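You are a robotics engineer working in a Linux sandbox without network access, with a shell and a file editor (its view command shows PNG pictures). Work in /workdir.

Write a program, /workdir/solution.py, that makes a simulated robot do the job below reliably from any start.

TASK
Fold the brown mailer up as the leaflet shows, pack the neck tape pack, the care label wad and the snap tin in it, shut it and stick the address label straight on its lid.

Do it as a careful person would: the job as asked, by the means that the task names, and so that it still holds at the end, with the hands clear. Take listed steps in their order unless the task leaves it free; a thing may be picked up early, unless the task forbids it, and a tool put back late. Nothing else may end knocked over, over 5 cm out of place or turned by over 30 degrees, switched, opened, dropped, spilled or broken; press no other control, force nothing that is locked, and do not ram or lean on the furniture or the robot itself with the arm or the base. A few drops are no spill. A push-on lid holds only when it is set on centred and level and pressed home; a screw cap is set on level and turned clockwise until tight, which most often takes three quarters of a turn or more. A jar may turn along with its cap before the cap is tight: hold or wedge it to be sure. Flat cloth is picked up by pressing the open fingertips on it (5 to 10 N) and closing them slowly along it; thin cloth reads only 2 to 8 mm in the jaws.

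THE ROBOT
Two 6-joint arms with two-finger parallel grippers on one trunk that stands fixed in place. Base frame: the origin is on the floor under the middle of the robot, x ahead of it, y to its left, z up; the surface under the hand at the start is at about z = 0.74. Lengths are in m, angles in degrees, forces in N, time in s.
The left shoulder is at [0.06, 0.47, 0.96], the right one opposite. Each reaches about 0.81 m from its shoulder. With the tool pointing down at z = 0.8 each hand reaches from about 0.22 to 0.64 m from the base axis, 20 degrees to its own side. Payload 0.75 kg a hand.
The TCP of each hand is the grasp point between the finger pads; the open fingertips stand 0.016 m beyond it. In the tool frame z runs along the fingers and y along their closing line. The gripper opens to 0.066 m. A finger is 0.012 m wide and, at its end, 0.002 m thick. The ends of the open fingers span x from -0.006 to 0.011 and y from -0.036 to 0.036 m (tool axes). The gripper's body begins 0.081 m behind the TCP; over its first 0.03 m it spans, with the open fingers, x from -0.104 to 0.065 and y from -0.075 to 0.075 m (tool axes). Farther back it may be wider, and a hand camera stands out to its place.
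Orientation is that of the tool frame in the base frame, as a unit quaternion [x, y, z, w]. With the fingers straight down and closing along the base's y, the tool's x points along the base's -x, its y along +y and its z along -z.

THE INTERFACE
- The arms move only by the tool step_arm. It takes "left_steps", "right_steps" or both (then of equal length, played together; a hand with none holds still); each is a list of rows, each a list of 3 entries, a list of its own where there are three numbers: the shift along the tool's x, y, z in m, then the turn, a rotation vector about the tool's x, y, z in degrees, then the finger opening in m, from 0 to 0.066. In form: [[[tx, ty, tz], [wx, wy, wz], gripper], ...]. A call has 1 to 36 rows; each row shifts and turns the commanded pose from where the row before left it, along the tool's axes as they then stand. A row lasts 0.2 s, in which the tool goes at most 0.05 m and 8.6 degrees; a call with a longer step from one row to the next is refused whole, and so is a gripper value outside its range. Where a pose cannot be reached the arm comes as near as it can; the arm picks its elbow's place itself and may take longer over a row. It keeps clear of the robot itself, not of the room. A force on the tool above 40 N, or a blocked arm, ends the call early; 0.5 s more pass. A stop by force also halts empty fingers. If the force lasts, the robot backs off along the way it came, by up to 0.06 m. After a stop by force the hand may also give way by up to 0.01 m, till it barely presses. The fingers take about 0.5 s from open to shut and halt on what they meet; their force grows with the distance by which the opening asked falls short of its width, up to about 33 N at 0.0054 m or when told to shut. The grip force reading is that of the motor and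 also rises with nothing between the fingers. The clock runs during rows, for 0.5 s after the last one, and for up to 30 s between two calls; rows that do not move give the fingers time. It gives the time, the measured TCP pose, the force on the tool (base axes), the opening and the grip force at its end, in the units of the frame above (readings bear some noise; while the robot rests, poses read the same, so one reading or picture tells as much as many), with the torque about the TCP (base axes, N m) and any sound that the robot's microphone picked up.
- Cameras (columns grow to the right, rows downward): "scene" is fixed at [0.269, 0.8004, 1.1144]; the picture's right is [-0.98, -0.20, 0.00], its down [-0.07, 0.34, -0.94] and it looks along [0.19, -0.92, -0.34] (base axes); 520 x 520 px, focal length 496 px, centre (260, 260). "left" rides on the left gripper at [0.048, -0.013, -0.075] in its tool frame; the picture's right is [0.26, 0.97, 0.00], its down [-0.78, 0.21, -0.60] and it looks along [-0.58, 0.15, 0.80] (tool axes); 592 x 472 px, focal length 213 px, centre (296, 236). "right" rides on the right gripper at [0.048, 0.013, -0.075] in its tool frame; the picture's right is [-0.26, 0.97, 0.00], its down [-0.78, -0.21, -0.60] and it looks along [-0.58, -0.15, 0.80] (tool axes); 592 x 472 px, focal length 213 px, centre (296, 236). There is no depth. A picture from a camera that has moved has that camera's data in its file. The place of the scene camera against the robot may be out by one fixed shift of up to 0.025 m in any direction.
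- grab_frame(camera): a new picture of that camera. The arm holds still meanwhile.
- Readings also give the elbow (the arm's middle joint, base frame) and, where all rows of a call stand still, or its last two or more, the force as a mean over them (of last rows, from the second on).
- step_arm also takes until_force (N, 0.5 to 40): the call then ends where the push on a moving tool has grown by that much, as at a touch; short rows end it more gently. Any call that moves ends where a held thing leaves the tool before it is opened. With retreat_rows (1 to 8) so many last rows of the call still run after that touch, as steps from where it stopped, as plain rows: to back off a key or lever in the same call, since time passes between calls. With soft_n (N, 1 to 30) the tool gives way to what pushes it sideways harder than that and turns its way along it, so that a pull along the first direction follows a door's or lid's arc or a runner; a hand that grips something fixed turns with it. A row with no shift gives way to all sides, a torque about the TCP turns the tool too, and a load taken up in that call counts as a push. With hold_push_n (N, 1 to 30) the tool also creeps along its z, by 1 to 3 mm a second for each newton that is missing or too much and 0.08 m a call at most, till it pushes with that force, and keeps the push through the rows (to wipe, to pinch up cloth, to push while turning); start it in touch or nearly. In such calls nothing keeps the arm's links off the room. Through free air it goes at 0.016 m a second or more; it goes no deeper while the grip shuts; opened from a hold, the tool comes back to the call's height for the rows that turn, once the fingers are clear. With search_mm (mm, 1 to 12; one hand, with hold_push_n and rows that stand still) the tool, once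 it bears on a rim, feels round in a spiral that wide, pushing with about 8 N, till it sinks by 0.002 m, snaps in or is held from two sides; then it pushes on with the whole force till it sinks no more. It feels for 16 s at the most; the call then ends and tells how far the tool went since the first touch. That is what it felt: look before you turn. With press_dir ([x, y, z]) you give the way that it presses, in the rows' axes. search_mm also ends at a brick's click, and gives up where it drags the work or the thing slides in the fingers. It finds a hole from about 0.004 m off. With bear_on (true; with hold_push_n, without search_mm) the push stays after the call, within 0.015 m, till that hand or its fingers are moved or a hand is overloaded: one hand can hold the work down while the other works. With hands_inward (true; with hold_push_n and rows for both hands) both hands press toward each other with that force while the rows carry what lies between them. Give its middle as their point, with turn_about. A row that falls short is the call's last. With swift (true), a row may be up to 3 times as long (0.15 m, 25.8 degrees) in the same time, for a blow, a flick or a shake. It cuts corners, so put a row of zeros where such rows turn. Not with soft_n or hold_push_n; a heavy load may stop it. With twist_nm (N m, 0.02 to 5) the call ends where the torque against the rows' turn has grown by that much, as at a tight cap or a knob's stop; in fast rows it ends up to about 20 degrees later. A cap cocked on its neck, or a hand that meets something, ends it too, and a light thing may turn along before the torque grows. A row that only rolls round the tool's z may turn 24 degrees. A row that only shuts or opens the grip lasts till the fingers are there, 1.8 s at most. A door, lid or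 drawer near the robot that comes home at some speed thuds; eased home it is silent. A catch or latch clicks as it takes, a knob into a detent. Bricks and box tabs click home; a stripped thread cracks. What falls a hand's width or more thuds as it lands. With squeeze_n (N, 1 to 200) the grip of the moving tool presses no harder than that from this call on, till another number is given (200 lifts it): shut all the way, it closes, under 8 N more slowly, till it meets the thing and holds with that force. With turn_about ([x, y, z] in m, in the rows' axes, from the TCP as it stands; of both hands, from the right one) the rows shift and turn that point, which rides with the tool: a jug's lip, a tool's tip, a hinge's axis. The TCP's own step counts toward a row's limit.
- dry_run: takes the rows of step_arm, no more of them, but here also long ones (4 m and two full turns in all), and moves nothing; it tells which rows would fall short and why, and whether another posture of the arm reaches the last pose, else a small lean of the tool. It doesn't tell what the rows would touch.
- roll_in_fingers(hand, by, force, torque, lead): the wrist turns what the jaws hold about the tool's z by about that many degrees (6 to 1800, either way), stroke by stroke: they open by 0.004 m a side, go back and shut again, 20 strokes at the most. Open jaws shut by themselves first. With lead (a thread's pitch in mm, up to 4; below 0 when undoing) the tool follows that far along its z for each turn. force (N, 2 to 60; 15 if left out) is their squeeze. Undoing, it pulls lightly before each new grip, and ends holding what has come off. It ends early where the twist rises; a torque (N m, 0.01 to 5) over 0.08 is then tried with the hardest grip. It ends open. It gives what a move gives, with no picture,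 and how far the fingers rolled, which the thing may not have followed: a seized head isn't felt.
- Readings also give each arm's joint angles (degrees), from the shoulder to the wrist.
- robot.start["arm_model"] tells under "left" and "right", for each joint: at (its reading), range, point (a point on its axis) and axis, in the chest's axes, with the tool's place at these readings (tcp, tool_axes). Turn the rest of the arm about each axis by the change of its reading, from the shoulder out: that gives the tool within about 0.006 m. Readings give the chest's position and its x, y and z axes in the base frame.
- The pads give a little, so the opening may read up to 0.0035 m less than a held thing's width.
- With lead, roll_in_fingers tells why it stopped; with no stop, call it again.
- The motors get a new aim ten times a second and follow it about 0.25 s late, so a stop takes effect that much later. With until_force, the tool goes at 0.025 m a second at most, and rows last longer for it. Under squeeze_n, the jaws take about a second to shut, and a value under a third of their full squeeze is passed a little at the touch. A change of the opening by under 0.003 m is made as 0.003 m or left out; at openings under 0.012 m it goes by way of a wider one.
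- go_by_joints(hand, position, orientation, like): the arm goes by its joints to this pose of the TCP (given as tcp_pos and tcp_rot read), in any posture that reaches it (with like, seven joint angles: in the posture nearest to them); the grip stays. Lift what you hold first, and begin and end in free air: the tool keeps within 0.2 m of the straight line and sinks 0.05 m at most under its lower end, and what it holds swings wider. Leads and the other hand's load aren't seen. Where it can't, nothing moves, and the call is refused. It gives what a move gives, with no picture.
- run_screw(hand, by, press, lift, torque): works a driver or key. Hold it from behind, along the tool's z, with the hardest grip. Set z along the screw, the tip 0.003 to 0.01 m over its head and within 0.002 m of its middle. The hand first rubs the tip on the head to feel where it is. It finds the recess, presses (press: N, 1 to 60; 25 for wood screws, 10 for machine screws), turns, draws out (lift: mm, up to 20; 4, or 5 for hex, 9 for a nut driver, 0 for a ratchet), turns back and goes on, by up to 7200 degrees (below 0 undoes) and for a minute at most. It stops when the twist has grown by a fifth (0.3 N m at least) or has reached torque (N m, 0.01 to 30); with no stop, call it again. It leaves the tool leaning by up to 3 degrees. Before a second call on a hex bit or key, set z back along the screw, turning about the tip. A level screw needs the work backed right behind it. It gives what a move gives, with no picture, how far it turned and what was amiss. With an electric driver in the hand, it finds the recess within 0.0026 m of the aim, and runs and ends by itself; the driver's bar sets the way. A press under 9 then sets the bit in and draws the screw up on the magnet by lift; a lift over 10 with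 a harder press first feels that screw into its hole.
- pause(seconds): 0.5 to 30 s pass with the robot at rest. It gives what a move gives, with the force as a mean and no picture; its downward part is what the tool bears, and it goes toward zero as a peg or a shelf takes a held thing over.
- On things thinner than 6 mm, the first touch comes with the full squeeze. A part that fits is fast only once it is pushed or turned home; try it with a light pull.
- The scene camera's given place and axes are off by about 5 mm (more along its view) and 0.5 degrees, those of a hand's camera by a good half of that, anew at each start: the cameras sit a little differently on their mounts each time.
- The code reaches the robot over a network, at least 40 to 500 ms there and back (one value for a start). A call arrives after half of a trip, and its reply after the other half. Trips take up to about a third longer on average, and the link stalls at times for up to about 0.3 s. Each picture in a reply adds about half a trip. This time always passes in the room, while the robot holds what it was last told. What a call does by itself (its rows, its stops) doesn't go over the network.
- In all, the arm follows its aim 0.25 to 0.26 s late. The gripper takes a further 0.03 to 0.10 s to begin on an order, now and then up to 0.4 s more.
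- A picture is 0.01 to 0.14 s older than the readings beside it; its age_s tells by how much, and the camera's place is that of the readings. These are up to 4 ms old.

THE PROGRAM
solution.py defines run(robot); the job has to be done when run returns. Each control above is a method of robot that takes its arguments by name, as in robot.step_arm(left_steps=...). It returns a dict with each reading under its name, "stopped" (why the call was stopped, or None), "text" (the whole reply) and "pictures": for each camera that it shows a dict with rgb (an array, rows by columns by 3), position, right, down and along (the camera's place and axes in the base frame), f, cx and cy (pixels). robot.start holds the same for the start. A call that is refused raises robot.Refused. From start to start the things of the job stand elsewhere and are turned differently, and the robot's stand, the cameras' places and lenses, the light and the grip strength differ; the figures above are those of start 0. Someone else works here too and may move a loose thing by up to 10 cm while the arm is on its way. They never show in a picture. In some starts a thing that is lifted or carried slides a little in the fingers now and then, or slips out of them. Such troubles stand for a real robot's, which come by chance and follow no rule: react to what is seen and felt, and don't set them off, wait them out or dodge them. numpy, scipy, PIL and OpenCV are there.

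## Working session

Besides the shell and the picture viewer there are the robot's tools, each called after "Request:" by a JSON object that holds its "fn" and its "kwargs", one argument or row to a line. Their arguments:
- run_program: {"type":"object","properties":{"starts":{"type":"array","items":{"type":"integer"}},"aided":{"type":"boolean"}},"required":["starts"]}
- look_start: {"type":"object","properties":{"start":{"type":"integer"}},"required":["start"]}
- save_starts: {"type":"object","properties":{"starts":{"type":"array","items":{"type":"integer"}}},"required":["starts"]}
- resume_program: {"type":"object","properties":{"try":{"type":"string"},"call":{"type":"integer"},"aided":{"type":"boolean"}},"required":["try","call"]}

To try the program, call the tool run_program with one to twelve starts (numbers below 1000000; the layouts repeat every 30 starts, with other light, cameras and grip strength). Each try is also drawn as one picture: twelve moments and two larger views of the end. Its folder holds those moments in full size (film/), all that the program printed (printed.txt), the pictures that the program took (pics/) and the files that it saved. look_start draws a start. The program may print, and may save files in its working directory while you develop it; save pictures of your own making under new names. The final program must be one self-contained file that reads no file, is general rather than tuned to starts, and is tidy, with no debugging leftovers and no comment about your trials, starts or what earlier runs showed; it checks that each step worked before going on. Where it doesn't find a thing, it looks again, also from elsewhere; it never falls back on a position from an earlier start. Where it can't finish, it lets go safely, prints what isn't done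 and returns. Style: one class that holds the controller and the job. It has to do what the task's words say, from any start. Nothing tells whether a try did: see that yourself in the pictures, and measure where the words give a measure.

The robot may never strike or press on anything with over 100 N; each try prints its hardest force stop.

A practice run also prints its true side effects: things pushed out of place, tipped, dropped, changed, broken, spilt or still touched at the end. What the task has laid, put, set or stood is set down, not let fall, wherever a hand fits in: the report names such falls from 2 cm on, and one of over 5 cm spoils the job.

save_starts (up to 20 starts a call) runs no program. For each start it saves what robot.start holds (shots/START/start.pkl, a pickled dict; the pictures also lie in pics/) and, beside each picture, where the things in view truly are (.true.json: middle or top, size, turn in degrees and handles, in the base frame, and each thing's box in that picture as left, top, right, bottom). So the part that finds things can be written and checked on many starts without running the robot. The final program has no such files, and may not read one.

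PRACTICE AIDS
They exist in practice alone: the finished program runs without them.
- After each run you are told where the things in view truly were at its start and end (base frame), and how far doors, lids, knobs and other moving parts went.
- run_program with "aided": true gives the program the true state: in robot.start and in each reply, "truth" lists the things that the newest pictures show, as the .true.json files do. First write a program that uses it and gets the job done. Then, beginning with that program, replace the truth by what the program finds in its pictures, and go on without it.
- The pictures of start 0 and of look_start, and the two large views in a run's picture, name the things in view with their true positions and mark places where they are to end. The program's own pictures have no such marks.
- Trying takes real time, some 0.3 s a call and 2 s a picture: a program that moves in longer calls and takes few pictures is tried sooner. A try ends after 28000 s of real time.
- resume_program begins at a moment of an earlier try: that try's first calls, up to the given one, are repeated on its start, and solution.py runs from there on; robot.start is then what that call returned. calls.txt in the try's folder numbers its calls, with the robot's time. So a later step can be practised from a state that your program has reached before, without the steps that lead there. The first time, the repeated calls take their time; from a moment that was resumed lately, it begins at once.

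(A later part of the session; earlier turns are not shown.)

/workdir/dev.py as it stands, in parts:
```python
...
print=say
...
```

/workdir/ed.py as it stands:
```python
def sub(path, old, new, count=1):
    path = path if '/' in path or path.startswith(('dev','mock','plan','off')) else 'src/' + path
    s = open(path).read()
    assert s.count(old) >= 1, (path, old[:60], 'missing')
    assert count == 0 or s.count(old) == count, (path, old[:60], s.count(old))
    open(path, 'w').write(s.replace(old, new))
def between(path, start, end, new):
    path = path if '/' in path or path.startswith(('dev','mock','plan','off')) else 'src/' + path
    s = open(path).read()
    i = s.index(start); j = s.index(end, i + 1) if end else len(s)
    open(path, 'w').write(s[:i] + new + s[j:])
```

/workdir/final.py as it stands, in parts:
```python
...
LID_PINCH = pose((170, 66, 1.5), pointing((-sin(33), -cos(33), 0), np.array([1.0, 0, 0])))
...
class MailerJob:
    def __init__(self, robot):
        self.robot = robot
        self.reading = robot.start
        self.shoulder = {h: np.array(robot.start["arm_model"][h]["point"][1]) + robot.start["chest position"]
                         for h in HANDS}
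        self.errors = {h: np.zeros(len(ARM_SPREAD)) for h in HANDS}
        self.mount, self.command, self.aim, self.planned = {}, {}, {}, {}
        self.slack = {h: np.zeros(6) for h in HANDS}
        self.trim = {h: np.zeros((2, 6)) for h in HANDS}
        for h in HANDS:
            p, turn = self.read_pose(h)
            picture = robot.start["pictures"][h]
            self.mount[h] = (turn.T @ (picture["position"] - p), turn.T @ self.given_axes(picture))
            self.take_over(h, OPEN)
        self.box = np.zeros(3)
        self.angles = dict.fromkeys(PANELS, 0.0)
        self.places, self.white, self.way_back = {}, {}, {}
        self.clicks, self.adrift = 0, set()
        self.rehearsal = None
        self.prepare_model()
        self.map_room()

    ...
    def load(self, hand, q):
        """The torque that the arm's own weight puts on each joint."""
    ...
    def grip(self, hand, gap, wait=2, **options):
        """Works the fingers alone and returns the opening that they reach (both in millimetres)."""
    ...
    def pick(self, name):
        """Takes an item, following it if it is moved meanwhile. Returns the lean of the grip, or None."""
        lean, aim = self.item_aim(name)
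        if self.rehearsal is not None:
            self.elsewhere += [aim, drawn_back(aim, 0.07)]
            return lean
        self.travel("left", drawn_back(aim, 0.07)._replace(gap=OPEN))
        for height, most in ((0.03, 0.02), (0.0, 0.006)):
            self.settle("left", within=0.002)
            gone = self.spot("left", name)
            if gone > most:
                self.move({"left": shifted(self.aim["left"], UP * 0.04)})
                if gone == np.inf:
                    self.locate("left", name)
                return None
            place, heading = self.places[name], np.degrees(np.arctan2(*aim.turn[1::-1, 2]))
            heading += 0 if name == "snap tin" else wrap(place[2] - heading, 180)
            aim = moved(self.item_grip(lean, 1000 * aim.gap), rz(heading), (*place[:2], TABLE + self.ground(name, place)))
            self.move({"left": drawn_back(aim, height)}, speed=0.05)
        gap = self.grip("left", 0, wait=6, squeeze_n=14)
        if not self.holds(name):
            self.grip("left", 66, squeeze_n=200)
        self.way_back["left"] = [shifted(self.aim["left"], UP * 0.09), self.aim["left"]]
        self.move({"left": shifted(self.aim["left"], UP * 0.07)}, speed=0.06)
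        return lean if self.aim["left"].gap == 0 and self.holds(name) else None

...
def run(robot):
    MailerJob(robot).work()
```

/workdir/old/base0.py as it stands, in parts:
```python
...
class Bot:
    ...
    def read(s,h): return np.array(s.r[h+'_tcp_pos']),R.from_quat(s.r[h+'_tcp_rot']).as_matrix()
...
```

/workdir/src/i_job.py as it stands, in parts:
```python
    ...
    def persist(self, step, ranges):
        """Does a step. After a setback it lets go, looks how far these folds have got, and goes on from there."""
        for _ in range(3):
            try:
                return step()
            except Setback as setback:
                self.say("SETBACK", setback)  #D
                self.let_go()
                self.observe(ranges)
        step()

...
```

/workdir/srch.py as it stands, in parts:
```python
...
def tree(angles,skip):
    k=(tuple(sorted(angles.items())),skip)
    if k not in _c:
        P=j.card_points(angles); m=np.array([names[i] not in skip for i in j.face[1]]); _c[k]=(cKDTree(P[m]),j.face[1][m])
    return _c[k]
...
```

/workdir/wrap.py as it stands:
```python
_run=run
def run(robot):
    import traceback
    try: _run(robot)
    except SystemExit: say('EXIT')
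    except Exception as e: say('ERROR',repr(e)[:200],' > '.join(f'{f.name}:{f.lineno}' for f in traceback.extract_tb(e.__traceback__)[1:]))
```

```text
truly, parts that move: brown mailer right outer wall turns from 90 (shut) to 0 (open) degrees: -0 at the start, -0 to -0 on the way, -0 at the end; brown mailer right wall top turns from 90 (shut) to 0 (open) degrees: 0 at the start, 0 to 0 on the way, 0 at the end; brown mailer right front ear turns from 90 (shut) to 0 (open) degrees: -0 at the start, -0 to -0 on the way, -0 at the end; brown mailer right inner wall turns from 90 (shut) to 0 (open) degrees: 0 at the start, 0 to 0 on the way, 0 at the end; brown mailer right back ear turns from 90 (shut) to 0 (open) degrees: 0 at the start, 0 to 0 on the way, 0 at the end; brown mailer front wall turns from 90 (shut) to 0 (open) degrees: 0 at the start, 0 to 0 on the way, 0 at the end; brown mailer back wall turns from 90 (shut) to 0 (open) degrees: -0 at the start, -0 to -0 on the way, -0 at the end; brown mailer right lid wing turns from 90 (shut) to 0 (open) degrees: 0 at the start, 0 to 0 on the way, 0 at the end
Traceback (most recent call last):
  File "solution.py", line 2033, in run
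    MailerJob(robot).work()
    ~~~~~~~~~^^^^^^^
  File "solution.py", line 228, in __init__
    self.take_over(h, OPEN)
    ~~~~~~~~~~~~~~^^^^^^^^^
  File "solution.py", line 338, in take_over
    self.aim[hand] = Aim(*self.tip(hand), gap)
                          ~~~~~~~~^^^^^^
  File "solution.py", line 323, in tip
    if self.rehearsal is not None:
       ^^^^^^^^^^^^^^
AttributeError: 'MailerJob' object has no attribute 'rehearsal'. Did you mean: 'rehearse'?

start 53: the program crashed; ended at 0 s after 0 calls; force stops 0; side effects: none; picture: runs/118_start53/film.png
truly, at the start (base frame, m): brown mailer middle [0.325, 0.083, 0.741], turned -114.0 degrees; neck tape pack middle [0.434, 0.36, 0.756], turned 84.0 degrees; brown mailer inside top [0.329, 0.081, 0.743], turned -114.0 degrees; care label wad middle [0.572, 0.353, 0.757], turned 91.0 degrees; snap tin middle [0.505, 0.361, 0.757], turned 87.0 degrees; address label middle [0.391, -0.169, 0.816], turned -108.0 degrees; brown mailer right back ear middle [0.358, -0.057, 0.741], turned to 0.0 degrees (shut 90.0, open 0.0); brown mailer right outer wall middle [0.275, -0.032, 0.741], turned to -0.0 degrees (shut 90.0, open 0.0); brown mailer back wall middle [0.406, 0.048, 0.741], turned to -0.0 degrees (shut 90.0, open 0.0); brown mailer right wall top middle [0.261, -0.064, 0.741], turned to 0.0 degrees (shut 90.0, open 0.0); brown mailer right lid wing middle [0.443, -0.084, 0.741], turned to 0.0 degrees (shut 90.0, open 0.0); brown mailer right inner wall middle [0.247, -0.095, 0.741], turned to 0.0 degrees (shut 90.0, open 0.0); label feeder middle [0.449, -0.188, 0.777], turned -108.0 degrees; brown mailer lid middle [0.485, 0.013, 0.741], turned to -0.0 degrees (shut 90.0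, open 0.0); brown mailer right front ear middle [0.2, 0.012, 0.741], turned to -0.0 degrees (shut 90.0, open 0.0); brown mailer front wall middle [0.245, 0.118, 0.741], turned to 0.0 degrees (shut 90.0, open 0.0)
truly, at the end (base frame, m): brown mailer middle [0.325, 0.083, 0.741], turned -114.0 degrees; neck tape pack middle [0.434, 0.36, 0.756], turned 84.0 degrees; brown mailer inside top [0.329, 0.081, 0.743], turned -114.0 degrees; care label wad middle [0.572, 0.353, 0.757], turned 91.0 degrees; snap tin middle [0.505, 0.361, 0.757], turned 87.0 degrees; address label middle [0.391, -0.169, 0.816], turned -108.0 degrees; brown mailer right back ear middle [0.358, -0.057, 0.741], turned to 0.0 degrees (shut 90.0, open 0.0); brown mailer right outer wall middle [0.275, -0.032, 0.741], turned to -0.0 degrees (shut 90.0, open 0.0); brown mailer back wall middle [0.406, 0.048, 0.741], turned to -0.0 degrees (shut 90.0, open 0.0); brown mailer right wall top middle [0.261, -0.064, 0.741], turned to 0.0 degrees (shut 90.0, open 0.0); brown mailer right lid wing middle [0.443, -0.084, 0.741], turned to 0.0 degrees (shut 90.0, open 0.0); brown mailer right inner wall middle [0.247, -0.095, 0.741], turned to 0.0 degrees (shut 90.0, open 0.0); label feeder middle [0.449, -0.188, 0.777], turned -108.0 degrees; brown mailer lid middle [0.485, 0.013, 0.741], turned to -0.0 degrees (shut 90.0, open 0.0); brown mailer right front ear middle [0.2, 0.012, 0.741], turned to -0.0 degrees (shut 90.0, open 0.0); brown mailer front wall middle [0.245, 0.118, 0.741], turned to 0.0 degrees (shut 90.0, open 0.0)
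truly, parts that move: brown mailer right back ear turns from 90 (shut) to 0 (open) degrees: 0 at the start, 0 to 0 on the way, 0 at the end; brown mailer right outer wall turns from 90 (shut) to 0 (open) degrees: -0 at the start, -0 to -0 on the way, -0 at the end; brown mailer back wall turns from 90 (shut) to 0 (open) degrees: -0 at the start, -0 to -0 on the way, -0 at the end; brown mailer right wall top turns from 90 (shut) to 0 (open) degrees: 0 at the start, 0 to 0 on the way, 0 at the end; brown mailer right lid wing turns from 90 (shut) to 0 (open) degrees: 0 at the start, 0 to 0 on the way, 0 at the end; brown mailer right inner wall turns from 90 (shut) to 0 (open) degrees: 0 at the start, 0 to 0 on the way, 0 at the end; brown mailer lid turns from 90 (shut) to 0 (open) degrees: -0 at the start, -0 to -0 on the way, -0 at the end; brown mailer right front ear turns from 90 (shut) to 0 (open) degrees: -0 at the start, -0 to -0 on the way, -0 at the end
Traceback (most recent call last):
  File "solution.py", line 2033, in run
    MailerJob(robot).work()
    ~~~~~~~~~^^^^^^^
  File "solution.py", line 228, in __init__
    self.take_over(h, OPEN)
    ~~~~~~~~~~~~~~^^^^^^^^^
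  File "solution.py", line 338, in take_over
    self.aim[hand] = Aim(*self.tip(hand), gap)
                          ~~~~~~~~^^^^^^
  File "solution.py", line 323, in tip
    if self.rehearsal is not None:
       ^^^^^^^^^^^^^^
AttributeError: 'MailerJob' object has no attribute 'rehearsal'. Did you mean: 'rehearse'?

start 59: the program crashed; ended at 0 s after 0 calls; force stops 0; side effects: none; picture: runs/118_start59/film.png
truly, at the start (base frame, m): brown mailer middle [0.314, -0.033, 0.741], turned -80.0 degrees; neck tape pack middle [0.483, 0.315, 0.756], turned 15.0 degrees; brown mailer inside top [0.318, -0.032, 0.743], turned -80.0 degrees; care label wad middle [0.526, 0.184, 0.757], turned 22.0 degrees; snap tin middle [0.509, 0.248, 0.757], turned 18.0 degrees; address label middle [0.41, -0.348, 0.816], turned -78.0 degrees; brown mailer right outer wall middle [0.336, -0.156, 0.741], turned to -0.0 degrees (shut 90.0, open 0.0); brown mailer right wall top middle [0.342, -0.19, 0.741], turned to 0.0 degrees (shut 90.0, open 0.0); brown mailer right front ear middle [0.249, -0.162, 0.741], turned to -0.0 degrees (shut 90.0, open 0.0); brown mailer right back ear middle [0.42, -0.131, 0.741], turned to 0.0 degrees (shut 90.0, open 0.0); brown mailer right inner wall middle [0.348, -0.224, 0.741], turned to 0.0 degrees (shut 90.0, open 0.0); brown mailer front wall middle [0.227, -0.049, 0.741], turned to 0.0 degrees (shut 90.0, open 0.0); brown mailer back wall middle [0.4, -0.017, 0.741], turned to -0.0 degrees (shut 90.0, open 0.0); brown mailer right lid wing middle [0.505, -0.105, 0.741], turned to 0.0 degrees (shut 90.0, open 0.0); brown mailer lid middle [0.485, -0.002, 0.741], turned to -0.0 degrees (shut 90.0, open 0.0);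 label feeder middle [0.469, -0.335, 0.777], turned -78.0 degrees
truly, at the end (base frame, m): brown mailer middle [0.314, -0.033, 0.741], turned -80.0 degrees; neck tape pack middle [0.483, 0.315, 0.756], turned 15.0 degrees; brown mailer inside top [0.318, -0.032, 0.743], turned -80.0 degrees; care label wad middle [0.526, 0.184, 0.757], turned 22.0 degrees; snap tin middle [0.509, 0.248, 0.757], turned 18.0 degrees; address label middle [0.41, -0.348, 0.816], turned -78.0 degrees; brown mailer right outer wall middle [0.336, -0.156, 0.741], turned to -0.0 degrees (shut 90.0, open 0.0); brown mailer right wall top middle [0.342, -0.19, 0.741], turned to 0.0 degrees (shut 90.0, open 0.0); brown mailer right front ear middle [0.249, -0.162, 0.741], turned to -0.0 degrees (shut 90.0, open 0.0); brown mailer right back ear middle [0.42, -0.131, 0.741], turned to 0.0 degrees (shut 90.0, open 0.0); brown mailer right inner wall middle [0.348, -0.224, 0.741], turned to 0.0 degrees (shut 90.0, open 0.0); brown mailer front wall middle [0.227, -0.049, 0.741], turned to 0.0 degrees (shut 90.0, open 0.0); brown mailer back wall middle [0.4, -0.017, 0.741], turned to -0.0 degrees (shut 90.0, open 0.0); brown mailer right lid wing middle [0.505, -0.105, 0.741], turned to 0.0 degrees (shut 90.0, open 0.0); brown mailer lid middle [0.485, -0.002, 0.741], turned to -0.0 degrees (shut 90.0, open 0.0); label feeder middle [0.469, -0.335, 0.777], turned -78.0 degrees
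truly, parts that move: brown mailer right outer wall turns from 90 (shut) to 0 (open) degrees: -0 at the start, -0 to -0 on the way, -0 at the end; brown mailer right wall top turns from 90 (shut) to 0 (open) degrees: 0 at the start, 0 to 0 on the way, 0 at the end; brown mailer right front ear turns from 90 (shut) to 0 (open) degrees: -0 at the start, -0 to -0 on the way, -0 at the end; brown mailer right back ear turns from 90 (shut) to 0 (open) degrees: 0 at the start, 0 to 0 on the way, 0 at the end; brown mailer right inner wall turns from 90 (shut) to 0 (open) degrees: 0 at the start, 0 to 0 on the way, 0 at the end; brown mailer front wall turns from 90 (shut) to 0 (open) degrees: 0 at the start, 0 to 0 on the way, 0 at the end; brown mailer back wall turns from 90 (shut) to 0 (open) degrees: -0 at the start, -0 to -0 on the way, -0 at the end; brown mailer right lid wing turns from 90 (shut) to 0 (open) degrees: 0 at the start, 0 to 0 on the way, 0 at the end
Traceback (most recent call last):
  File "solution.py", line 2033, in run
    MailerJob(robot).work()
    ~~~~~~~~~^^^^^^^
  File "solution.py", line 228, in __init__
    self.take_over(h, OPEN)
    ~~~~~~~~~~~~~~^^^^^^^^^
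  File "solution.py", line 338, in take_over
    self.aim[hand] = Aim(*self.tip(hand), gap)
                          ~~~~~~~~^^^^^^
  File "solution.py", line 323, in tip
    if self.rehearsal is not None:
       ^^^^^^^^^^^^^^
AttributeError: 'MailerJob' object has no attribute 'rehearsal'. Did you mean: 'rehearse'?
```

```bash
cd /workdir && cat dev.py | cut -c1-220; cat mk.sh; grep -h '#D$' src/*.py | grep -v -E '^\s*self\.(say|snap|seen)\(' | cut -c1-200
```

```text
import pickle as _pk, time as _time, os as _os
np.set_printoptions(linewidth=220, suppress=True, precision=1)
class Spy:
    strict=False
    def __init__(s, robot):
        s.r=robot; s.start=robot.start; s.Refused=robot.Refused; s.n=0; s.truth={}; s.last=robot.start; s.note(robot.start); s.pics=0; s.job=None
    def note(s, r):
        for t in r.get('truth') or []: s.truth[t['name'].replace('brown mailer ','')]=dict(t,n=s.n)
    def __getattr__(s, name):
        f=getattr(s.r,name)
        def g(**k):
            r=f(**k); s.n+=1; s.note(r); s.last=r
            if s.job is not None and name!='grab_frame': s.job.trace(r,name,k)
            if r.get('stopped'):
                say('  STOP',s.n,name,r['stopped'][:110])
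                if s.strict and 'left the tool' not in r['stopped']: raise SystemExit
            for line in r['text'].split('\n'):
                if not line.startswith(('time_s','left_','right_','chest','left joints','right joints','taken','stopped','stops so far')): say('  text',s.n,line[:160])
            return r
        return g
_trace=open('trace.txt','w')
_out=open('out.txt','w')
def say(*a):
    import builtins; builtins.print(*a,file=_out,flush=True)
print=say
SHORT={'front wall':'F','back wall':'B','lid':'L','tuck flap':'T','left front ear':'lfe','left back ear':'lbe','right front ear':'rfe','right back ear':'rbe','left outer wall':'lo','left wall top':'lt','left inner wall':
LONG={'front wall':'front','back wall':'back','lid':'lid','tuck flap':'tuck','left outer wall':'left outer','left wall top':'left top','left inner wall':'left inner','right outer wall':'right outer','right wall top':'rig
class Dev(MailerJob):
    quiet=[k for k in SHORT if False]
    def __init__(s, robot, state=None):
        s.spy=Spy(robot); s.k=0; s.clicks=0; s.adrift=set(); s.way_back={}; s.rehearsal=None; s.spy.job=s
        if state is None: super().__init__(s.spy)
        else:
            d=_pk.load(open(state,'rb')); s.__dict__.update({k:Aim(*v[1:]) if isinstance(v,tuple) and isinstance(v[0],str) and v[0]=='Aim' else v for k,v in d['d'].items()}); s.aim={h:Aim(*a) for h,a in s.aim.items()}; s
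    def mark(s, name):
        d={k:v for k,v in s.__dict__.items() if k not in('robot','spy','cover','edge','face','distances','k')}
        d['aim']={h:tuple(a) for h,a in s.aim.items()}
        d={k:('Aim',)+tuple(v) if isinstance(v,Aim) else v for k,v in d.items()}
        d['reading']={k:v for k,v in s.reading.items() if k!='pictures'}
        _pk.dump(dict(d=d,n=s.spy.n,truth=s.spy.truth),open(f'{name}.pkl','wb')); say('MARK',name,'call',s.spy.n,'t',s.reading['time_s'])
    def tell(s, tag=''):
        T=s.spy.truth; m=T.get('brown mailer'); o=''
        if m: o+=f"box {m['centre']} {m['yaw']+90:.0f} t{m['tilt']} "
        o+=' '.join(f"{SHORT[k]}={t['now']:.0f}"+('' if t['n']==s.spy.n else '?') for k,t in sorted(T.items(),key=lambda kv:list(SHORT).index(kv[0]) if kv[0] in SHORT else 0) if k in SHORT and abs(t["now"])>0.7 and k not
        say(f'[{s.spy.n}]',tag,o,'|',' '.join(f"{h[0]}{s.to_box(s.tip(h)[0])*1000} F{np.round(s.force(h)).astype(int)}" for h in HANDS if s.tip(h)[0][2]<0.96))
    def snap(s, tag, *cams):
        if s.rehearsal is not None: return
        n0=s.spy.n; vs=[s.look(c) for c in cams or ('scene',)]; s.keep(vs,tag)
        for t in s.spy.truth.values():
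            if t['n']>n0: t['n']=s.spy.n
        s.tell(tag); return vs
    def true_angles(s):
        for k,t in s.spy.truth.items():
            if k in SHORT: s.angles[LONG.get(k,k)]=t['now']
    def force(s,h): return np.array(s.reading[f'{h}_wrist_force'])
    def say(s,*a):
        if s.rehearsal is None: say('   ',*a)
    def seen(s,views,names=(),share=0):
        s.keep(views,'see'); n0=s.spy.n-len(views)
        for t in s.spy.truth.values():
            if t['n']>n0: t['n']=s.spy.n
        s.tell('see'); say('      fit',round(share,2),s.box*(1000,1000,1),{k:round(float(s.angles[k]),1) for k in names or ()})
        _pk.dump(([{k:v for k,v in w.items() if k not in('blue','brown','dark','card')} for w in views],s.box,dict(s.angles),dict(s.spy.truth)),open(f'view{s.spy.n}.pkl','wb'))
    def keep(s,views,tag):
        for v in views:
            s.k+=1; im=v['rgb'] if v['camera']=='scene' else v['rgb'][::-1,::-1]
            im=np.ascontiguousarray(im[...,::-1]); cv2.putText(im,f'{s.k} {tag} {s.spy.n}',(6,18),0,0.6,(0,255,255),2); cv2.imwrite(f's{s.k:03d}.png',im)
    def truth_obstacles(s,T=None):
        T=T or s.spy.truth; s.places={}; s.white=getattr(s,'white',{})
        for n,k in (('label','address label'),('board','snap tin'))+tuple((n,n) for n in BERTHS):
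            if k in T: s.places[n]=np.array([*T[k]['centre'][:2],T[k]['yaw']])
        s.map_room()
    def found(s,views,name,place,share):
        s.keep(views,name[:5]); t=s.spy.truth.get({'label':'address label','board':'trim board'}.get(name,name))
        say(f'[{s.spy.n}] find',name,s.shares[:2],place*(1000,1000,1),'err',t and np.r_[1000*(place[:2]-t['centre'][:2]),wrap(place[2]-t['yaw'],180)],t and (t['centre'][2],t['tilt'],s.spy.n-t['n']))
        _pk.dump(([{k:v for k,v in w.items() if k not in('blue','brown','dark','card')} for w in views],s.box,dict(s.angles),dict(s.spy.truth),dict(s.mount),dict(s.white),dict(s.places)),open(f'find{s.spy.n}.pkl','wb'))
    def dump(s,views,tag):
        s.keep(views,tag)
        _pk.dump(([{k:v for k,v in w.items() if k not in('blue','brown','dark','card')} for w in views],s.box,dict(s.angles),dict(s.spy.truth),dict(s.mount),dict(s.white),{h:tuple(s.tip(h))+(s.reading[f'{h}_finger_gap'],
    def trace(s,r,name,k):
        import traceback
        s.reading=r; fn=[f.name for f in traceback.extract_stack() if f.name not in('g','send','move','play','play_both','trace','run','go','<lambda>','perform','<module>','reach')][-2:]
        o=f"{s.spy.n} t{r['time_s']:.0f} {'>'.join(fn)} "
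        for h in HANDS:
            if f'{h}_steps' in k or k.get('hand')==h or name=='pause':
                p,t=s.tip(h); o+=f"{h[0]}x{len(k.get(h+'_steps',()))} {1000*s.to_box(p)} F{np.round(s.force(h)).astype(int)} g{1000*r[h+'_finger_gap']:.1f} "
        _trace.write(o+(r['stopped'] or '')[:200]+'\n'); _trace.flush()
#!/bin/bash
cd /workdir; cat $(LC_ALL=C ls src/*.py) dev.py $1 wrap.py > solution.py; python3 -c "import ast;ast.parse(open('solution.py').read())"
        self.margins = {k: int(v[best]) for k, v in margins.items()}  #D
        if hand == "scene":  #D
            return view["position"], self.given_axes(view)  #D
        view["share"] = share, np.median(abs(misfit(x)))  #D
        self.shares = sorted(round(float(fit[0]), 2) for fit in fits)[::-1]  #D
        self.found(views, name, place, share)  #D
        if place is not None: self.say("in box", name, 1000 * self.to_box(np.r_[place[:2], 0])[:2], round(wrap(place[2] - self.box[2], 180)))  #D
        self.dump([view], "hang")  #D
```

```bash
cd /workdir && cat mock.py | cut -c1-200 | head -50; grep -h '#D$' src/*.py | grep -E ';' | cut -c1-220
```

```text
"""runs an experiment's motions without the robot: python3 mock.py eN.py"""
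import sys,numpy as np
from off import load
g,_=load()
from scipy.spatial.transform import Rotation
from scipy.spatial import cKDTree
Dev=g['Dev']; Job=g['MailerJob']
SRC=g['SRC'].split('\n')
def where(st):
    st=[f for f in st if f.filename==sys.argv[1] or f.filename=='sol' and f.name not in('play','play_both','reach','travel','move','rows_to')]
    return '>'.join(f.name if f.filename=='sol' else str(f.lineno) for f in st)+(' `'+SRC[st[-1].lineno-1].strip()[:60]+'`' if st[-1].filename=='sol' else '')
class Mock(Dev):
    def __init__(s,robot,state=None):
        class R: start={}; Refused=Exception
        super().__init__(R(),state or '/workdir/runs/010_start5/cal.pkl'); s.robot=s; s.log=[]
    def step_arm(s,**k): return dict(s.reading,stopped=None,left_finger_gap=0.003,right_finger_gap=0.003)
    def pause(s,**k): return s.reading
    def joints(s,h): return s.planned[h]
    def rows_to(s,hand,aims,gently=False):
        try: out=Job.rows_to(s,hand,aims)
        except g['Setback']:
            for a in aims:
                if s.joints_for(hand,a.p,a.turn) is None: print('  UNREACHABLE',hand,s.to_box(a.p)*1000,s.solve(hand,a.p-0.016*a.turn[:,2],a.turn)); break
            raise
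        s.log+=[(hand,a) for a in aims]; return out
    def move(s,paths,**k):
        s.log=[]; Job.move(s,paths,**k)
        if s.rehearsal is not None: return True
        import traceback; ln=where(traceback.extract_stack())
        for h in paths:
            A=[a for hh,a in s.log if hh==h]; H=np.vstack([s.hull(a) for a in A[::2]])
            q=np.array([s.joints_for(h,a.p,a.turn) for a in A[::2]]); R=g['RANGES']
            m=np.c_[np.minimum(q-R[:,0],R[:,1]-q),q[:,2]-25,q[:,4]-8].min(0)
            pl=np.maximum(H[:,0]-0.184,H[:,2]-0.86).min()*1000; ob=s.clearance(H).min()*1000; low=(H[:,2].min()-0.74)*1000
            ot=cKDTree(s.hull(s.aim[g['OTHER'][h]])).query(H)[0].min()*1000
            C=s.card_points(s.angles,s.box); Bd=np.vstack([a.p+g['GRIPPER_BODY']@a.turn.T for a in A[::2]]); dd,ii=cKDTree(C).query(Bd); nm=list(g['PANELS'])[s.face[1][ii[dd.argmin()]]]
            w=[f'{n}={v:.0f}' for n,v,lim in ((f'ease(j{m.argmin()})',m.min(),8),('plinth',pl,8),('obst',ob,15),('low',low,8),('other',ot,25),(nm,dd.min()*1000,15)) if v<lim]
            if w: print('  line',ln,h,*w)
        return True
    def check(s,*a): pass
    def survey(s): pass
    def dump(s,*a): pass
    def sight_hanging_blank(s): pass
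    def look(s,c): return None
    def snap(s,*a): return []
    def tell(s,*a): pass
    def mark(s,*a): pass
    def fit_mailer(s,*a,**k): return 1
    def scan_folds(s,*a,**k): pass
    def seen(s,*a): pass
            self.say("closed", self.reading[f"{hand}_finger_gap"]); self.snap("closed", OTHER[hand])  #D
            self.say("stroked", self.reading[f"{hand}_finger_gap"]); self.snap("stroked", OTHER[hand])  #D
```

```bash
cd /workdir && python3 - <<'E'
from ed import *
sub('src/b1_arm.py','''        self.clicks, self.adrift = 0, set()
        self.rehearsal = None
''','''        self.clicks, self.adrift = 0, set()
''')
sub('src/b1_arm.py','''        self.reading = robot.start
''','''        self.reading = robot.start
        self.rehearsal = None
''')
E
sed -i 's/s.spy=Spy(robot); s.k=0; s.clicks=0; s.adrift=set(); s.way_back={}; s.rehearsal=None; s.spy.job=s/s.spy=Spy(robot); s.k=0; s.spy.job=s\n        if state is not None: s.clicks=0; s.adrift=set(); s.way_back={}; s.rehearsal=None/' dev.py
./final.sh; python3 - <<'E'
import ast,pickle,importlib.util as u,builtins
src=open('/workdir/final.py').read(); tree=ast.parse(src)
top={n.name for n in tree.body if isinstance(n,(ast.FunctionDef,ast.ClassDef))}|{t.id for n in tree.body if isinstance(n,ast.Assign) for x in n.targets for t in ast.walk(x) if isinstance(t,ast.Name)}|{(a.asname or a.name) for n in tree.body if isinstance(n,(ast.Import,ast.ImportFrom)) for a in n.names}
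fs=[f for c in tree.body for f in ([c] if isinstance(c,ast.FunctionDef) else c.body if isinstance(c,ast.ClassDef) else []) if isinstance(f,ast.FunctionDef)]
for f in fs:
    st={n.id for n in ast.walk(f) if isinstance(n,ast.Name) and isinstance(n.ctx,ast.Store)}
    args={a.arg for n in ast.walk(f) if isinstance(n,ast.arguments) for a in n.args+n.kwonlyargs+[x for x in (n.vararg,n.kwarg) if x]}
    inner={n.name for n in ast.walk(f) if isinstance(n,(ast.FunctionDef,ast.ExceptHandler)) and n is not f and n.name}
    ld={n.id for n in ast.walk(f) if isinstance(n,ast.Name) and isinstance(n.ctx,ast.Load)}
    un=(st|args|inner)-ld-{'_','self'}; ud=ld-st-args-inner-top-set(dir(builtins))
    if un or ud: print(f.name,'unused',un,'undefined',ud)
attrs_st={n.attr for n in ast.walk(tree) if isinstance(n,ast.Attribute) and isinstance(n.ctx,ast.Store)}
attrs_ld={n.attr for n in ast.walk(tree) if isinstance(n,ast.Attribute) and isinstance(n.ctx,ast.Load)}
print('stored never read',attrs_st-attrs_ld)
init={n.attr for f in fs if f.name in('__init__','prepare_model','map_room') for n in ast.walk(f) if isinstance(n,ast.Attribute) and isinstance(n.ctx,ast.Store)}
print('set outside init',attrs_st-init)
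s=u.spec_from_file_location('s','/workdir/final.py'); m=u.module_from_spec(s); s.loader.exec_module(m)
class R:
    start=pickle.load(open('/workdir/shots/28/start.pkl','rb'))
    class Refused(Exception): pass
    def __getattr__(s,n):
        def f(**k): print('call',n); raise s.Refused('mock')
        return f
m.run(R())
E
```

```text
unused: ['__init__']
undefined: set()
2033 lines, longest 130 >130: 0
pick unused {'gap'} undefined set()
persist unused {'setback'} undefined set()
stored never read set()
set outside init {'elsewhere', 'lid_pinch'}
call grab_frame
call step_arm
call step_arm
Stopped: mock. Not done: finding the things, the front and back walls, the left back ear, the left front ear, the right back ear, the right front ear, the left wall, the right wall, the lid's left flaps, the lid's right flaps, packing, shutting the lid, the label.
```

```bash
cd /workdir && python3 - <<'E'
from ed import *
sub('src/b1_arm.py','''        self.rehearsal = None
''','''        self.rehearsal, self.elsewhere = None, []
''')
sub('src/b1_arm.py','''        self.clicks, self.adrift = 0, set()
''','''        self.clicks, self.adrift, self.lid_pinch = 0, set(), LID_PINCH
''')
sub('src/g_pack.py','''        gap = self.grip("left", 0, wait=6, squeeze_n=14)''','''        self.grip("left", 0, wait=6, squeeze_n=14)
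        gap = 1000 * self.reading["left_finger_gap"]  #D''')
sub('src/i_job.py','''            except Setback as setback:
                self.say("SETBACK", setback)  #D''','''            except Setback:
                self.say("SETBACK", __import__("sys").exc_info()[1])  #D''')
E
./final.sh; cp final.py solution.py; python3 - <<'E'
import pickle,runpy
class R:
    start=pickle.load(open('/workdir/shots/28/start.pkl','rb'))
    class Refused(Exception): pass
    def __getattr__(s,n):
        def f(**k): raise s.Refused('mock '+n)
        return f
runpy.run_path('/workdir/solution.py')['run'](R())
E
md5sum solution.py
```

```text
unused: ['__init__']
undefined: set()
2033 lines, longest 130 >130: 0
Stopped: mock grab_frame. Not done: finding the things, the front and back walls, the left back ear, the left front ear, the right back ear, the right front ear, the left wall, the right wall, the lid's left flaps, the lid's right flaps, packing, shutting the lid, the label.
df89783f669af7b7ce9d797917dc5892  solution.py
```

Request:
{"fn": "run_program", "kwargs": {
  "starts": [118]
}}

```text
start 118: the program ran to its end; ended at 1448 s after 728 calls; force stops 7, the hardest at 48 N; side effects: none; picture: runs/119_start118/film.png
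truly, at the start (base frame, m): brown mailer middle [0.362, -0.047, 0.741], turned -127.0 degrees; neck tape pack middle [0.362, 0.19, 0.756], turned 159.0 degrees; brown mailer inside top [0.365, -0.049, 0.743], turned -127.0 degrees; care label wad middle [0.405, 0.321, 0.757], turned 166.0 degrees; snap tin middle [0.381, 0.259, 0.757], turned 162.0 degrees; address label middle [0.413, -0.361, 0.816], turned -115.0 degrees; brown mailer right back ear middle [0.362, -0.191, 0.741], turned to 0.0 degrees (shut 90.0, open 0.0); brown mailer back wall middle [0.432, -0.1, 0.741], turned to -0.0 degrees (shut 90.0, open 0.0); brown mailer right outer wall middle [0.286, -0.147, 0.741], turned to -0.0 degrees (shut 90.0, open 0.0); brown mailer right lid wing middle [0.438, -0.237, 0.741], turned to 0.0 degrees (shut 90.0, open 0.0); brown mailer lid middle [0.501, -0.152, 0.741], turned to -0.0 degrees (shut 90.0, open 0.0); brown mailer right wall top middle [0.265, -0.174, 0.741], turned to 0.0 degrees (shut 90.0, open 0.0); brown mailer right inner wall middle [0.245, -0.202, 0.741], turned to 0.0 degrees (shut 90.0, open 0.0); brown mailer right front ear middle [0.224, -0.086, 0.741], turned to -0.0 degrees (shut 90.0, open 0.0); brown mailer front wall middle [0.292, 0.006, 0.741], turned to 0.0 degrees (shut 90.0, open 0.0); brown mailer left back ear middle [0.501, -0.008, 0.741], turned to 0.0 degrees (shut 90.0, open 0.0)
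truly, at the end (base frame, m): address label middle [0.298, -0.006, 0.804], turned -86.0 degrees; brown mailer left wall top middle [0.291, 0.08, 0.805], turned to 85.2 degrees (shut 90.0, open 0.0); brown mailer right wall top middle [0.312, -0.099, 0.805], turned to 89.2 degrees (shut 90.0, open 0.0); brown mailer left outer wall middle [0.291, 0.084, 0.773], turned to 89.6 degrees (shut 90.0, open 0.0); brown mailer left inner wall middle [0.291, 0.076, 0.774], turned to 94.1 degrees (shut 90.0, open 0.0); brown mailer right outer wall middle [0.312, -0.102, 0.773], turned to 89.6 degrees (shut 90.0, open 0.0); brown mailer left lid wing middle [0.293, 0.07, 0.779], turned to 95.6 degrees (shut 90.0, open 0.0); brown mailer right lid wing middle [0.312, -0.088, 0.779], turned to 95.9 degrees (shut 90.0, open 0.0); brown mailer right inner wall middle [0.311, -0.095, 0.774], turned to 90.2 degrees (shut 90.0, open 0.0); trim board middle [0.384, 0.255, 0.744], turned 162.0 degrees; brown mailer lid middle [0.302, -0.009, 0.802], turned to 91.4 degrees (shut 90.0, open 0.0); brown mailer front wall middle [0.245, -0.016, 0.773], turned to 89.4 degrees (shut 90.0, open 0.0); brown mailer tuck flap middle [0.248, -0.016, 0.772], turned to 88.2 degrees (shut 90.0, open 0.0); brown mailer back wall middle [0.357, -0.003, 0.773], turned to 91.0 degrees (shut 90.0, open 0.0); label feeder middle [0.468, -0.387, 0.777], turned -116.0 degrees
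truly, parts that move: brown mailer right back ear turns from 90 (shut) to 0 (open) degrees: 0 at the start, -42.2 to 145.4 on the way, 89.5 at the end; brown mailer back wall turns from 90 (shut) to 0 (open) degrees: -0 at the start, -0 to 163 on the way, 91 at the end; brown mailer right outer wall turns from 90 (shut) to 0 (open) degrees: -0 at the start, -0.9 to 90.4 on the way, 89.6 at the end; brown mailer right lid wing turns from 90 (shut) to 0 (open) degrees: 0 at the start, 0 to 160.6 on the way, 95.9 at the end; brown mailer lid turns from 90 (shut) to 0 (open) degrees: -0 at the start, -55.6 to 91.5 on the way, 91.4 at the end; brown mailer right wall top turns from 90 (shut) to 0 (open) degrees: 0 at the start, -0.5 to 100.2 on the way, 89.2 at the end; brown mailer right inner wall turns from 90 (shut) to 0 (open) degrees: 0 at the start, -0.4 to 114.4 on the way, 90.2 at the end; brown mailer right front ear turns from 90 (shut) to 0 (open) degrees: -0 at the start, -65.3 to 144.8 on the way, 89.5 at the end
The mailer is folded, packed, shut and labelled.
```

```bash
cd /workdir; md5sum solution.py final.py; ls runs/119_start118 | head -20; head -3 runs/119_start118/calls.txt | cut -c1-250; grep -n -i -E "stop" runs/119_start118/calls.txt | cut -c1-260 | head -20
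```

```text
df89783f669af7b7ce9d797917dc5892  solution.py
df89783f669af7b7ce9d797917dc5892  final.py
calls.txt
film
film.png
pics
printed.txt
solution.py
1 0.6 s grab_frame
2 0.8 s grab_frame
3 2.2 s go_by_joints
```

View /workdir/runs/119_start118/film.png

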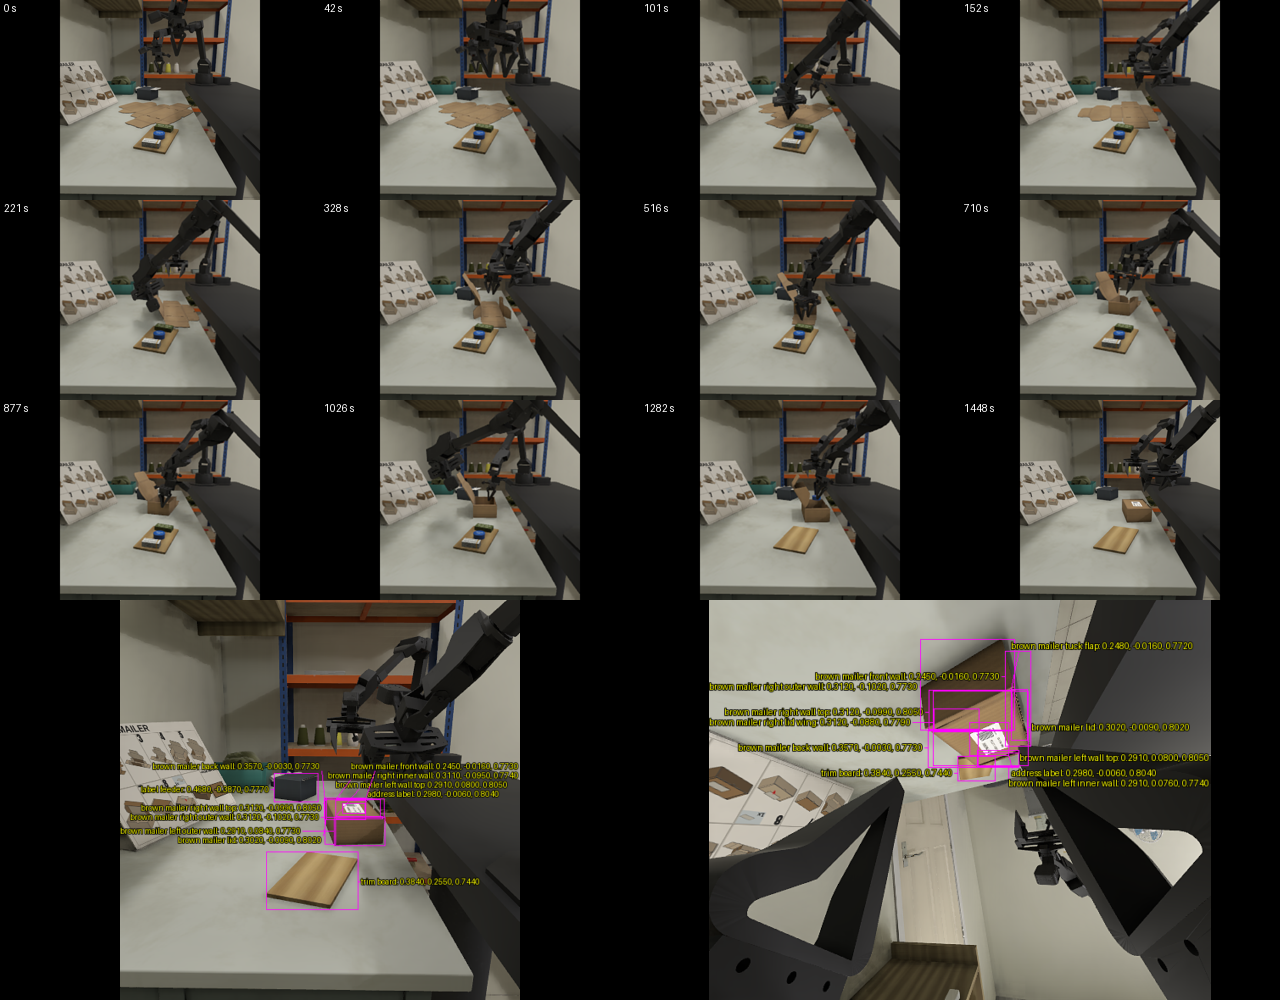

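```bash
cd /workdir && grep -n go_by_joints runs/119_start118/calls.txt | cut -d: -f2 | tr '\n' ';'; echo; grep -E "MARK|STOP" runs/115_start28/out.txt | cut -c1-170; grep -h "STOP" runs/11[2-7]_*/out.txt | sed -E 's/STOP [0-9]+/STOP/; s/[0-9]+/N/g' | cut -c1-90 | sort | uniq -c; grep -h -E "force" runs/11[2-7]_*/trace.txt | cut -c1-200
```

```text
3 2.2 s go_by_joints;4 3.4 s go_by_joints;349 754.1 s go_by_joints;360 769.0 s go_by_joints;371 784.1 s go_by_joints;384 801.1 s go_by_joints;400 822.8 s go_by_joints;402 828.2 s go_by_joints;431 877.0 s go_by_joints;462 933.0 s go_by_joints;474 957.6 s go_by_joints;
MARK cal call 46 t 75.2
MARK walls call 193 t 358.0
MARK lbe call 226 t 433.4
MARK lears call 259 t 509.7
MARK rbe call 280 t 559.9
MARK ears call 301 t 613.8
MARK left call 375 t 762.1
  STOP 400 step_arm stopped in row 8 (right hand): the force on the tool passed its limit at 43 N (the readings are from after the
MARK right call 449 t 888.9
MARK lwing call 497 t 1004.5
MARK wings call 526 t 1071.9
MARK packed call 616 t 1215.8
MARK shut call 643 t 1266.8
MARK done call 703 t 1353.0
      9   STOP step_arm stopped in row N (left hand): the force on the tool passed its limit at N 
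      5   STOP step_arm stopped in row N (left hand): the held thing left the tool; the commanded 
      2   STOP step_arm stopped in row N (right hand): the force on the tool passed its limit at N
      1   STOP step_arm stopped in row N (right hand): the held thing left the tool; the commanded
150 t280 crease_back>crease lx5 [-23.7  60.2  71.7] F[-2  4  9] g2.0 stopped in row 5 (left hand): the force on the tool passed its limit at 40 N (the readings are from after the stop); the commanded 
151 t282 crease_back>crease lx9 [-24.1  57.6  70.9] F[-3  4  8] g2.0 stopped in row 7 (left hand): the force on the tool passed its limit at 40 N (the readings are from after the stop); the commanded 
659 t1340 pinch>grip rx2 [-37.5   8.8  88.5] F[1 2 4] g0.0 stopped in row 2 (right hand): the force on the tool passed its limit at 46 N (the readings are from after the stop); the commanded pose is n
574 t1155 stow>grip lx2 [6.1 4.  8.4] F[-2  2 -2] g50.7 stopped in row 1 (left hand): the force on the tool passed its limit at 40 N (the readings are from after the stop); the commanded pose is now t
571 t1393 shut>shut_lid lx13 [ -8.3  32.5 151.6] F[-1  4  6] g65.5 stopped in row 13 (left hand): the force on the tool passed its limit at 41 N (the readings are from after the stop); the commanded p
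583 t1405 shut>shut_lid lx6 [ -3.1  29.2 118.9] F[ 6 -6  5] g62.9 stopped in row 4 (left hand): the force on the tool passed its limit at 40 N (the readings are from after the stop); the commanded pos
780 t1717 shut>shut_lid lx6 [-10.3  30.4 121. ] F[ 3 -1  5] g64.6 stopped in row 6 (left hand): the force on the tool passed its limit at 40 N (the readings are from after the stop); the commanded pos
783 t1721 shut>shut_lid lx12 [ -3.7  30.3 127.6] F[ 4 -2  3] g63.6 stopped in row 9 (left hand): the force on the tool passed its limit at 40 N (the readings are from after the stop); the commanded po
147 t265 crease_back>crease lx5 [-20.2  66.5  70.5] F[-2  2  7] g2.2 stopped in row 5 (left hand): the force on the tool passed its limit at 40 N (the readings are from after the stop); the commanded 
149 t268 crease_back>crease lx9 [-23.3  65.5  68.7] F[0 2 8] g2.2 stopped in row 9 (left hand): the force on the tool passed its limit at 40 N (the readings are from after the stop); the commanded pos
400 t801 raise_side>pry rx16 [   0.9 -208.8    5.6] F[-1 -2  9] g40.3 stopped in row 8 (right hand): the force on the tool passed its limit at 43 N (the readings are from after the stop); the commande
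```

```bash
cd /workdir && sed -n '392,408p' runs/115_start28/trace.txt | cut -c1-130; grep -E "^(39[0-9]|40[0-9]) " runs/115_start28/trace.txt | cut -c1-140; sed -n '340,405p' runs/119_start118/calls.txt | awk '{printf "%s:%s:%s ", $1,$2,$4}' | sed 's/step_arm/S/g; s/grab_frame/G/g; s/go_by_joints/JOINTS/g'; ls runs/119_start118/pics | sed -n '1,4p'; ls runs/119_start118/film
```

```text
465 t923 hold_wall>settle rx2 [-24.9 -90.   39.8] F[-3 -2  2] g36.1 
466 t924 hold_wall>grip rx2 [-24.3 -89.4  39.9] F[0 0 1] g8.4 
467 t925 fold_lid_flaps>hold_wall rx1 [-24.1 -89.8  40. ] F[ 1  0 10] g8.4 
469 t932 bend_flap>travel lx29 [137.5 105.9 213.2] F[-10   5   1] g39.5 
470 t933 fold_lid_flaps>bend_flap lx4 [129.4  60.2 195.6] F[-10   6   1] g39.5 
471 t934 pinch>grip lx2 [130.9  59.4 195.3] F[1 2 3] g1.9 
472 t940 fold_lid_flaps>bend_flap lx29 [ 66.4  57.  165.6] F[-2  2  5] g1.9 
473 t943 fold_lid_flaps>bend_flap lx10 [ 84.9  57.  196.3] F[-1  0 -4] g1.9 
474 t944 bend_flap>grip lx2 [ 85.7  57.2 196. ] F[ 2 -2 -3] g23.9 
475 t945 fold_lid_flaps>bend_flap lx3 [ 74.5 103.4 210.4] F[ 6 -6 -4] g23.9 
476 t951 stand_by>travel lx27 [-20.7 189.  170.5] F[ 6 -4 -2] g65.7 
478 t955 bend_flap>travel lx15 [ 95.5 150.2 162.7] F[-8  5  1] g39.5 
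479 t957 fold_lid_flaps>bend_flap lx4 [ 80.2 120.1 125.7] F[0 1 3] g39.5 
480 t958 pinch>grip lx2 [ 80.7 119.9 125.6] F[3 0 5] g1.9 
481 t964 fold_lid_flaps>bend_flap lx29 [ 48.6  68.5 141. ] F[-7 10  0] g1.9 
482 t967 fold_lid_flaps>bend_flap lx10 [ 60.  102.7 140.5] F[ 7 -8 -2] g1.9 
483 t968 bend_flap>grip lx2 [ 60.1 103.5 139.9] F[ 6 -4 -3] g23.9 
390 t785 raise_side>pry rx5 [  -2.3 -208.9    5.5] F[ 2 -2 17] g39.9 
391 t789 raise_side>pry rx16 [   4.3 -197.9    7.6] F[-5 -9 -4] g41.0 
392 t792 raise_side>pry rx12 [  -1.5 -169.1   59.2] F[-3 -2 -2] g39.9 
393 t793 raise_side>pry rx3 [   1.5 -187.4   77.1] F[ 5  5 -4] g39.9 
395 t795 pry>travel rx3 [   2.4 -215.    53.4] F[2 1 3] g39.9 
397 t796 raise_side>pry rx4 [  -1.6 -209.4   11.9] F[-2 -2  4] g39.9 
398 t797 pry>settle rx2 [  -0.1 -209.1   11.7] F[-6 -2  3] g39.9 
399 t799 raise_side>pry rx5 [   0.6 -209.8    5.7] F[ 4  3 11] g38.8 
400 t801 raise_side>pry rx16 [   0.9 -208.8    5.6] F[-1 -2  9] g40.3 stopped in row 8 (right hand): the force on the tool passed its limit 
401 t802 pry>after_stop lx2 [-31.1  87.1  40.3] F[ 3 -1  2] g8.4 
402 t805 raise_side>pry rx13 [   4.9 -166.4   62.8] F[-4 -3 -1] g39.5 
403 t806 raise_side>pry rx3 [   5.2 -183.4   81.1] F[ 6  4 -4] g39.5 
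405 t809 begin_roll>raise_side rx7 [   7.  -225.6   24.6] F[-4 -1  4] g39.5 
406 t811 begin_roll>raise_side rx10 [   4.9 -185.9   41.8] F[4 1 2] g39.5 
407 t813 pinch>grip rx2 [   5.  -185.9   41.7] F[2 1 3] g1.9 
408 t816 begin_roll>raise_side rx17 [  3.  -97.8 114.4] F[-4 -8  0] g1.9 
409 t818 begin_roll>raise_side rx4 [   5.  -135.1  108.3] F[ 6  7 -4] g1.9 
340:740.8:S 341:741.9:S 342:742.9:S 343:744.6:S 344:746.8:S 345:748.4:S 346:751.7:S 347:752.9:S 348:753.1:G 349:754.1:JOINTS 350:755.4:S 351:755.5:G 352:757.2:S 353:758.2:S 354:759.9:S 355:762.3:S 356:763.3:S 357:766.6:S 358:767.9:S 359:768.0:G 360:769.0:JOINTS 361:770.3:S 362:770.5:G 363:772.1:S 364:773.2:S 365:774.9:S 366:777.2:S 367:778.3:S 368:781.6:S 369:782.9:S 370:783.0:G 371:784.1:JOINTS 372:785.3:S 373:785.5:G 374:787.1:S 375:788.1:S 376:789.2:S 377:790.4:S 378:792.0:S 379:794.3:S 380:795.4:S 381:798.7:S 382:799.9:S 383:800.1:G 384:801.1:JOINTS 385:802.4:S 386:802.5:G 387:804.1:S 388:805.8:S 389:808.0:S 390:809.0:S 391:812.3:S 392:813.6:S 393:813.8:G 394:814.8:S 395:816.5:S 396:818.2:S 397:819.0:S 398:820.3:S 399:822.0:S 400:822.8:JOINTS 401:827.3:S 402:828.2:JOINTS 403:832.3:S 404:832.5:G 405:832.7:G 000_left.json
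000_left.png
000_right.json
000_right.png
00_0s.png
01_42s.png
02_101s.png
03_152s.png
04_221s.png
05_328s.png
06_516s.png
07_710s.png
08_877s.png
09_1026s.png
10_1282s.png
11_1448s.png
```

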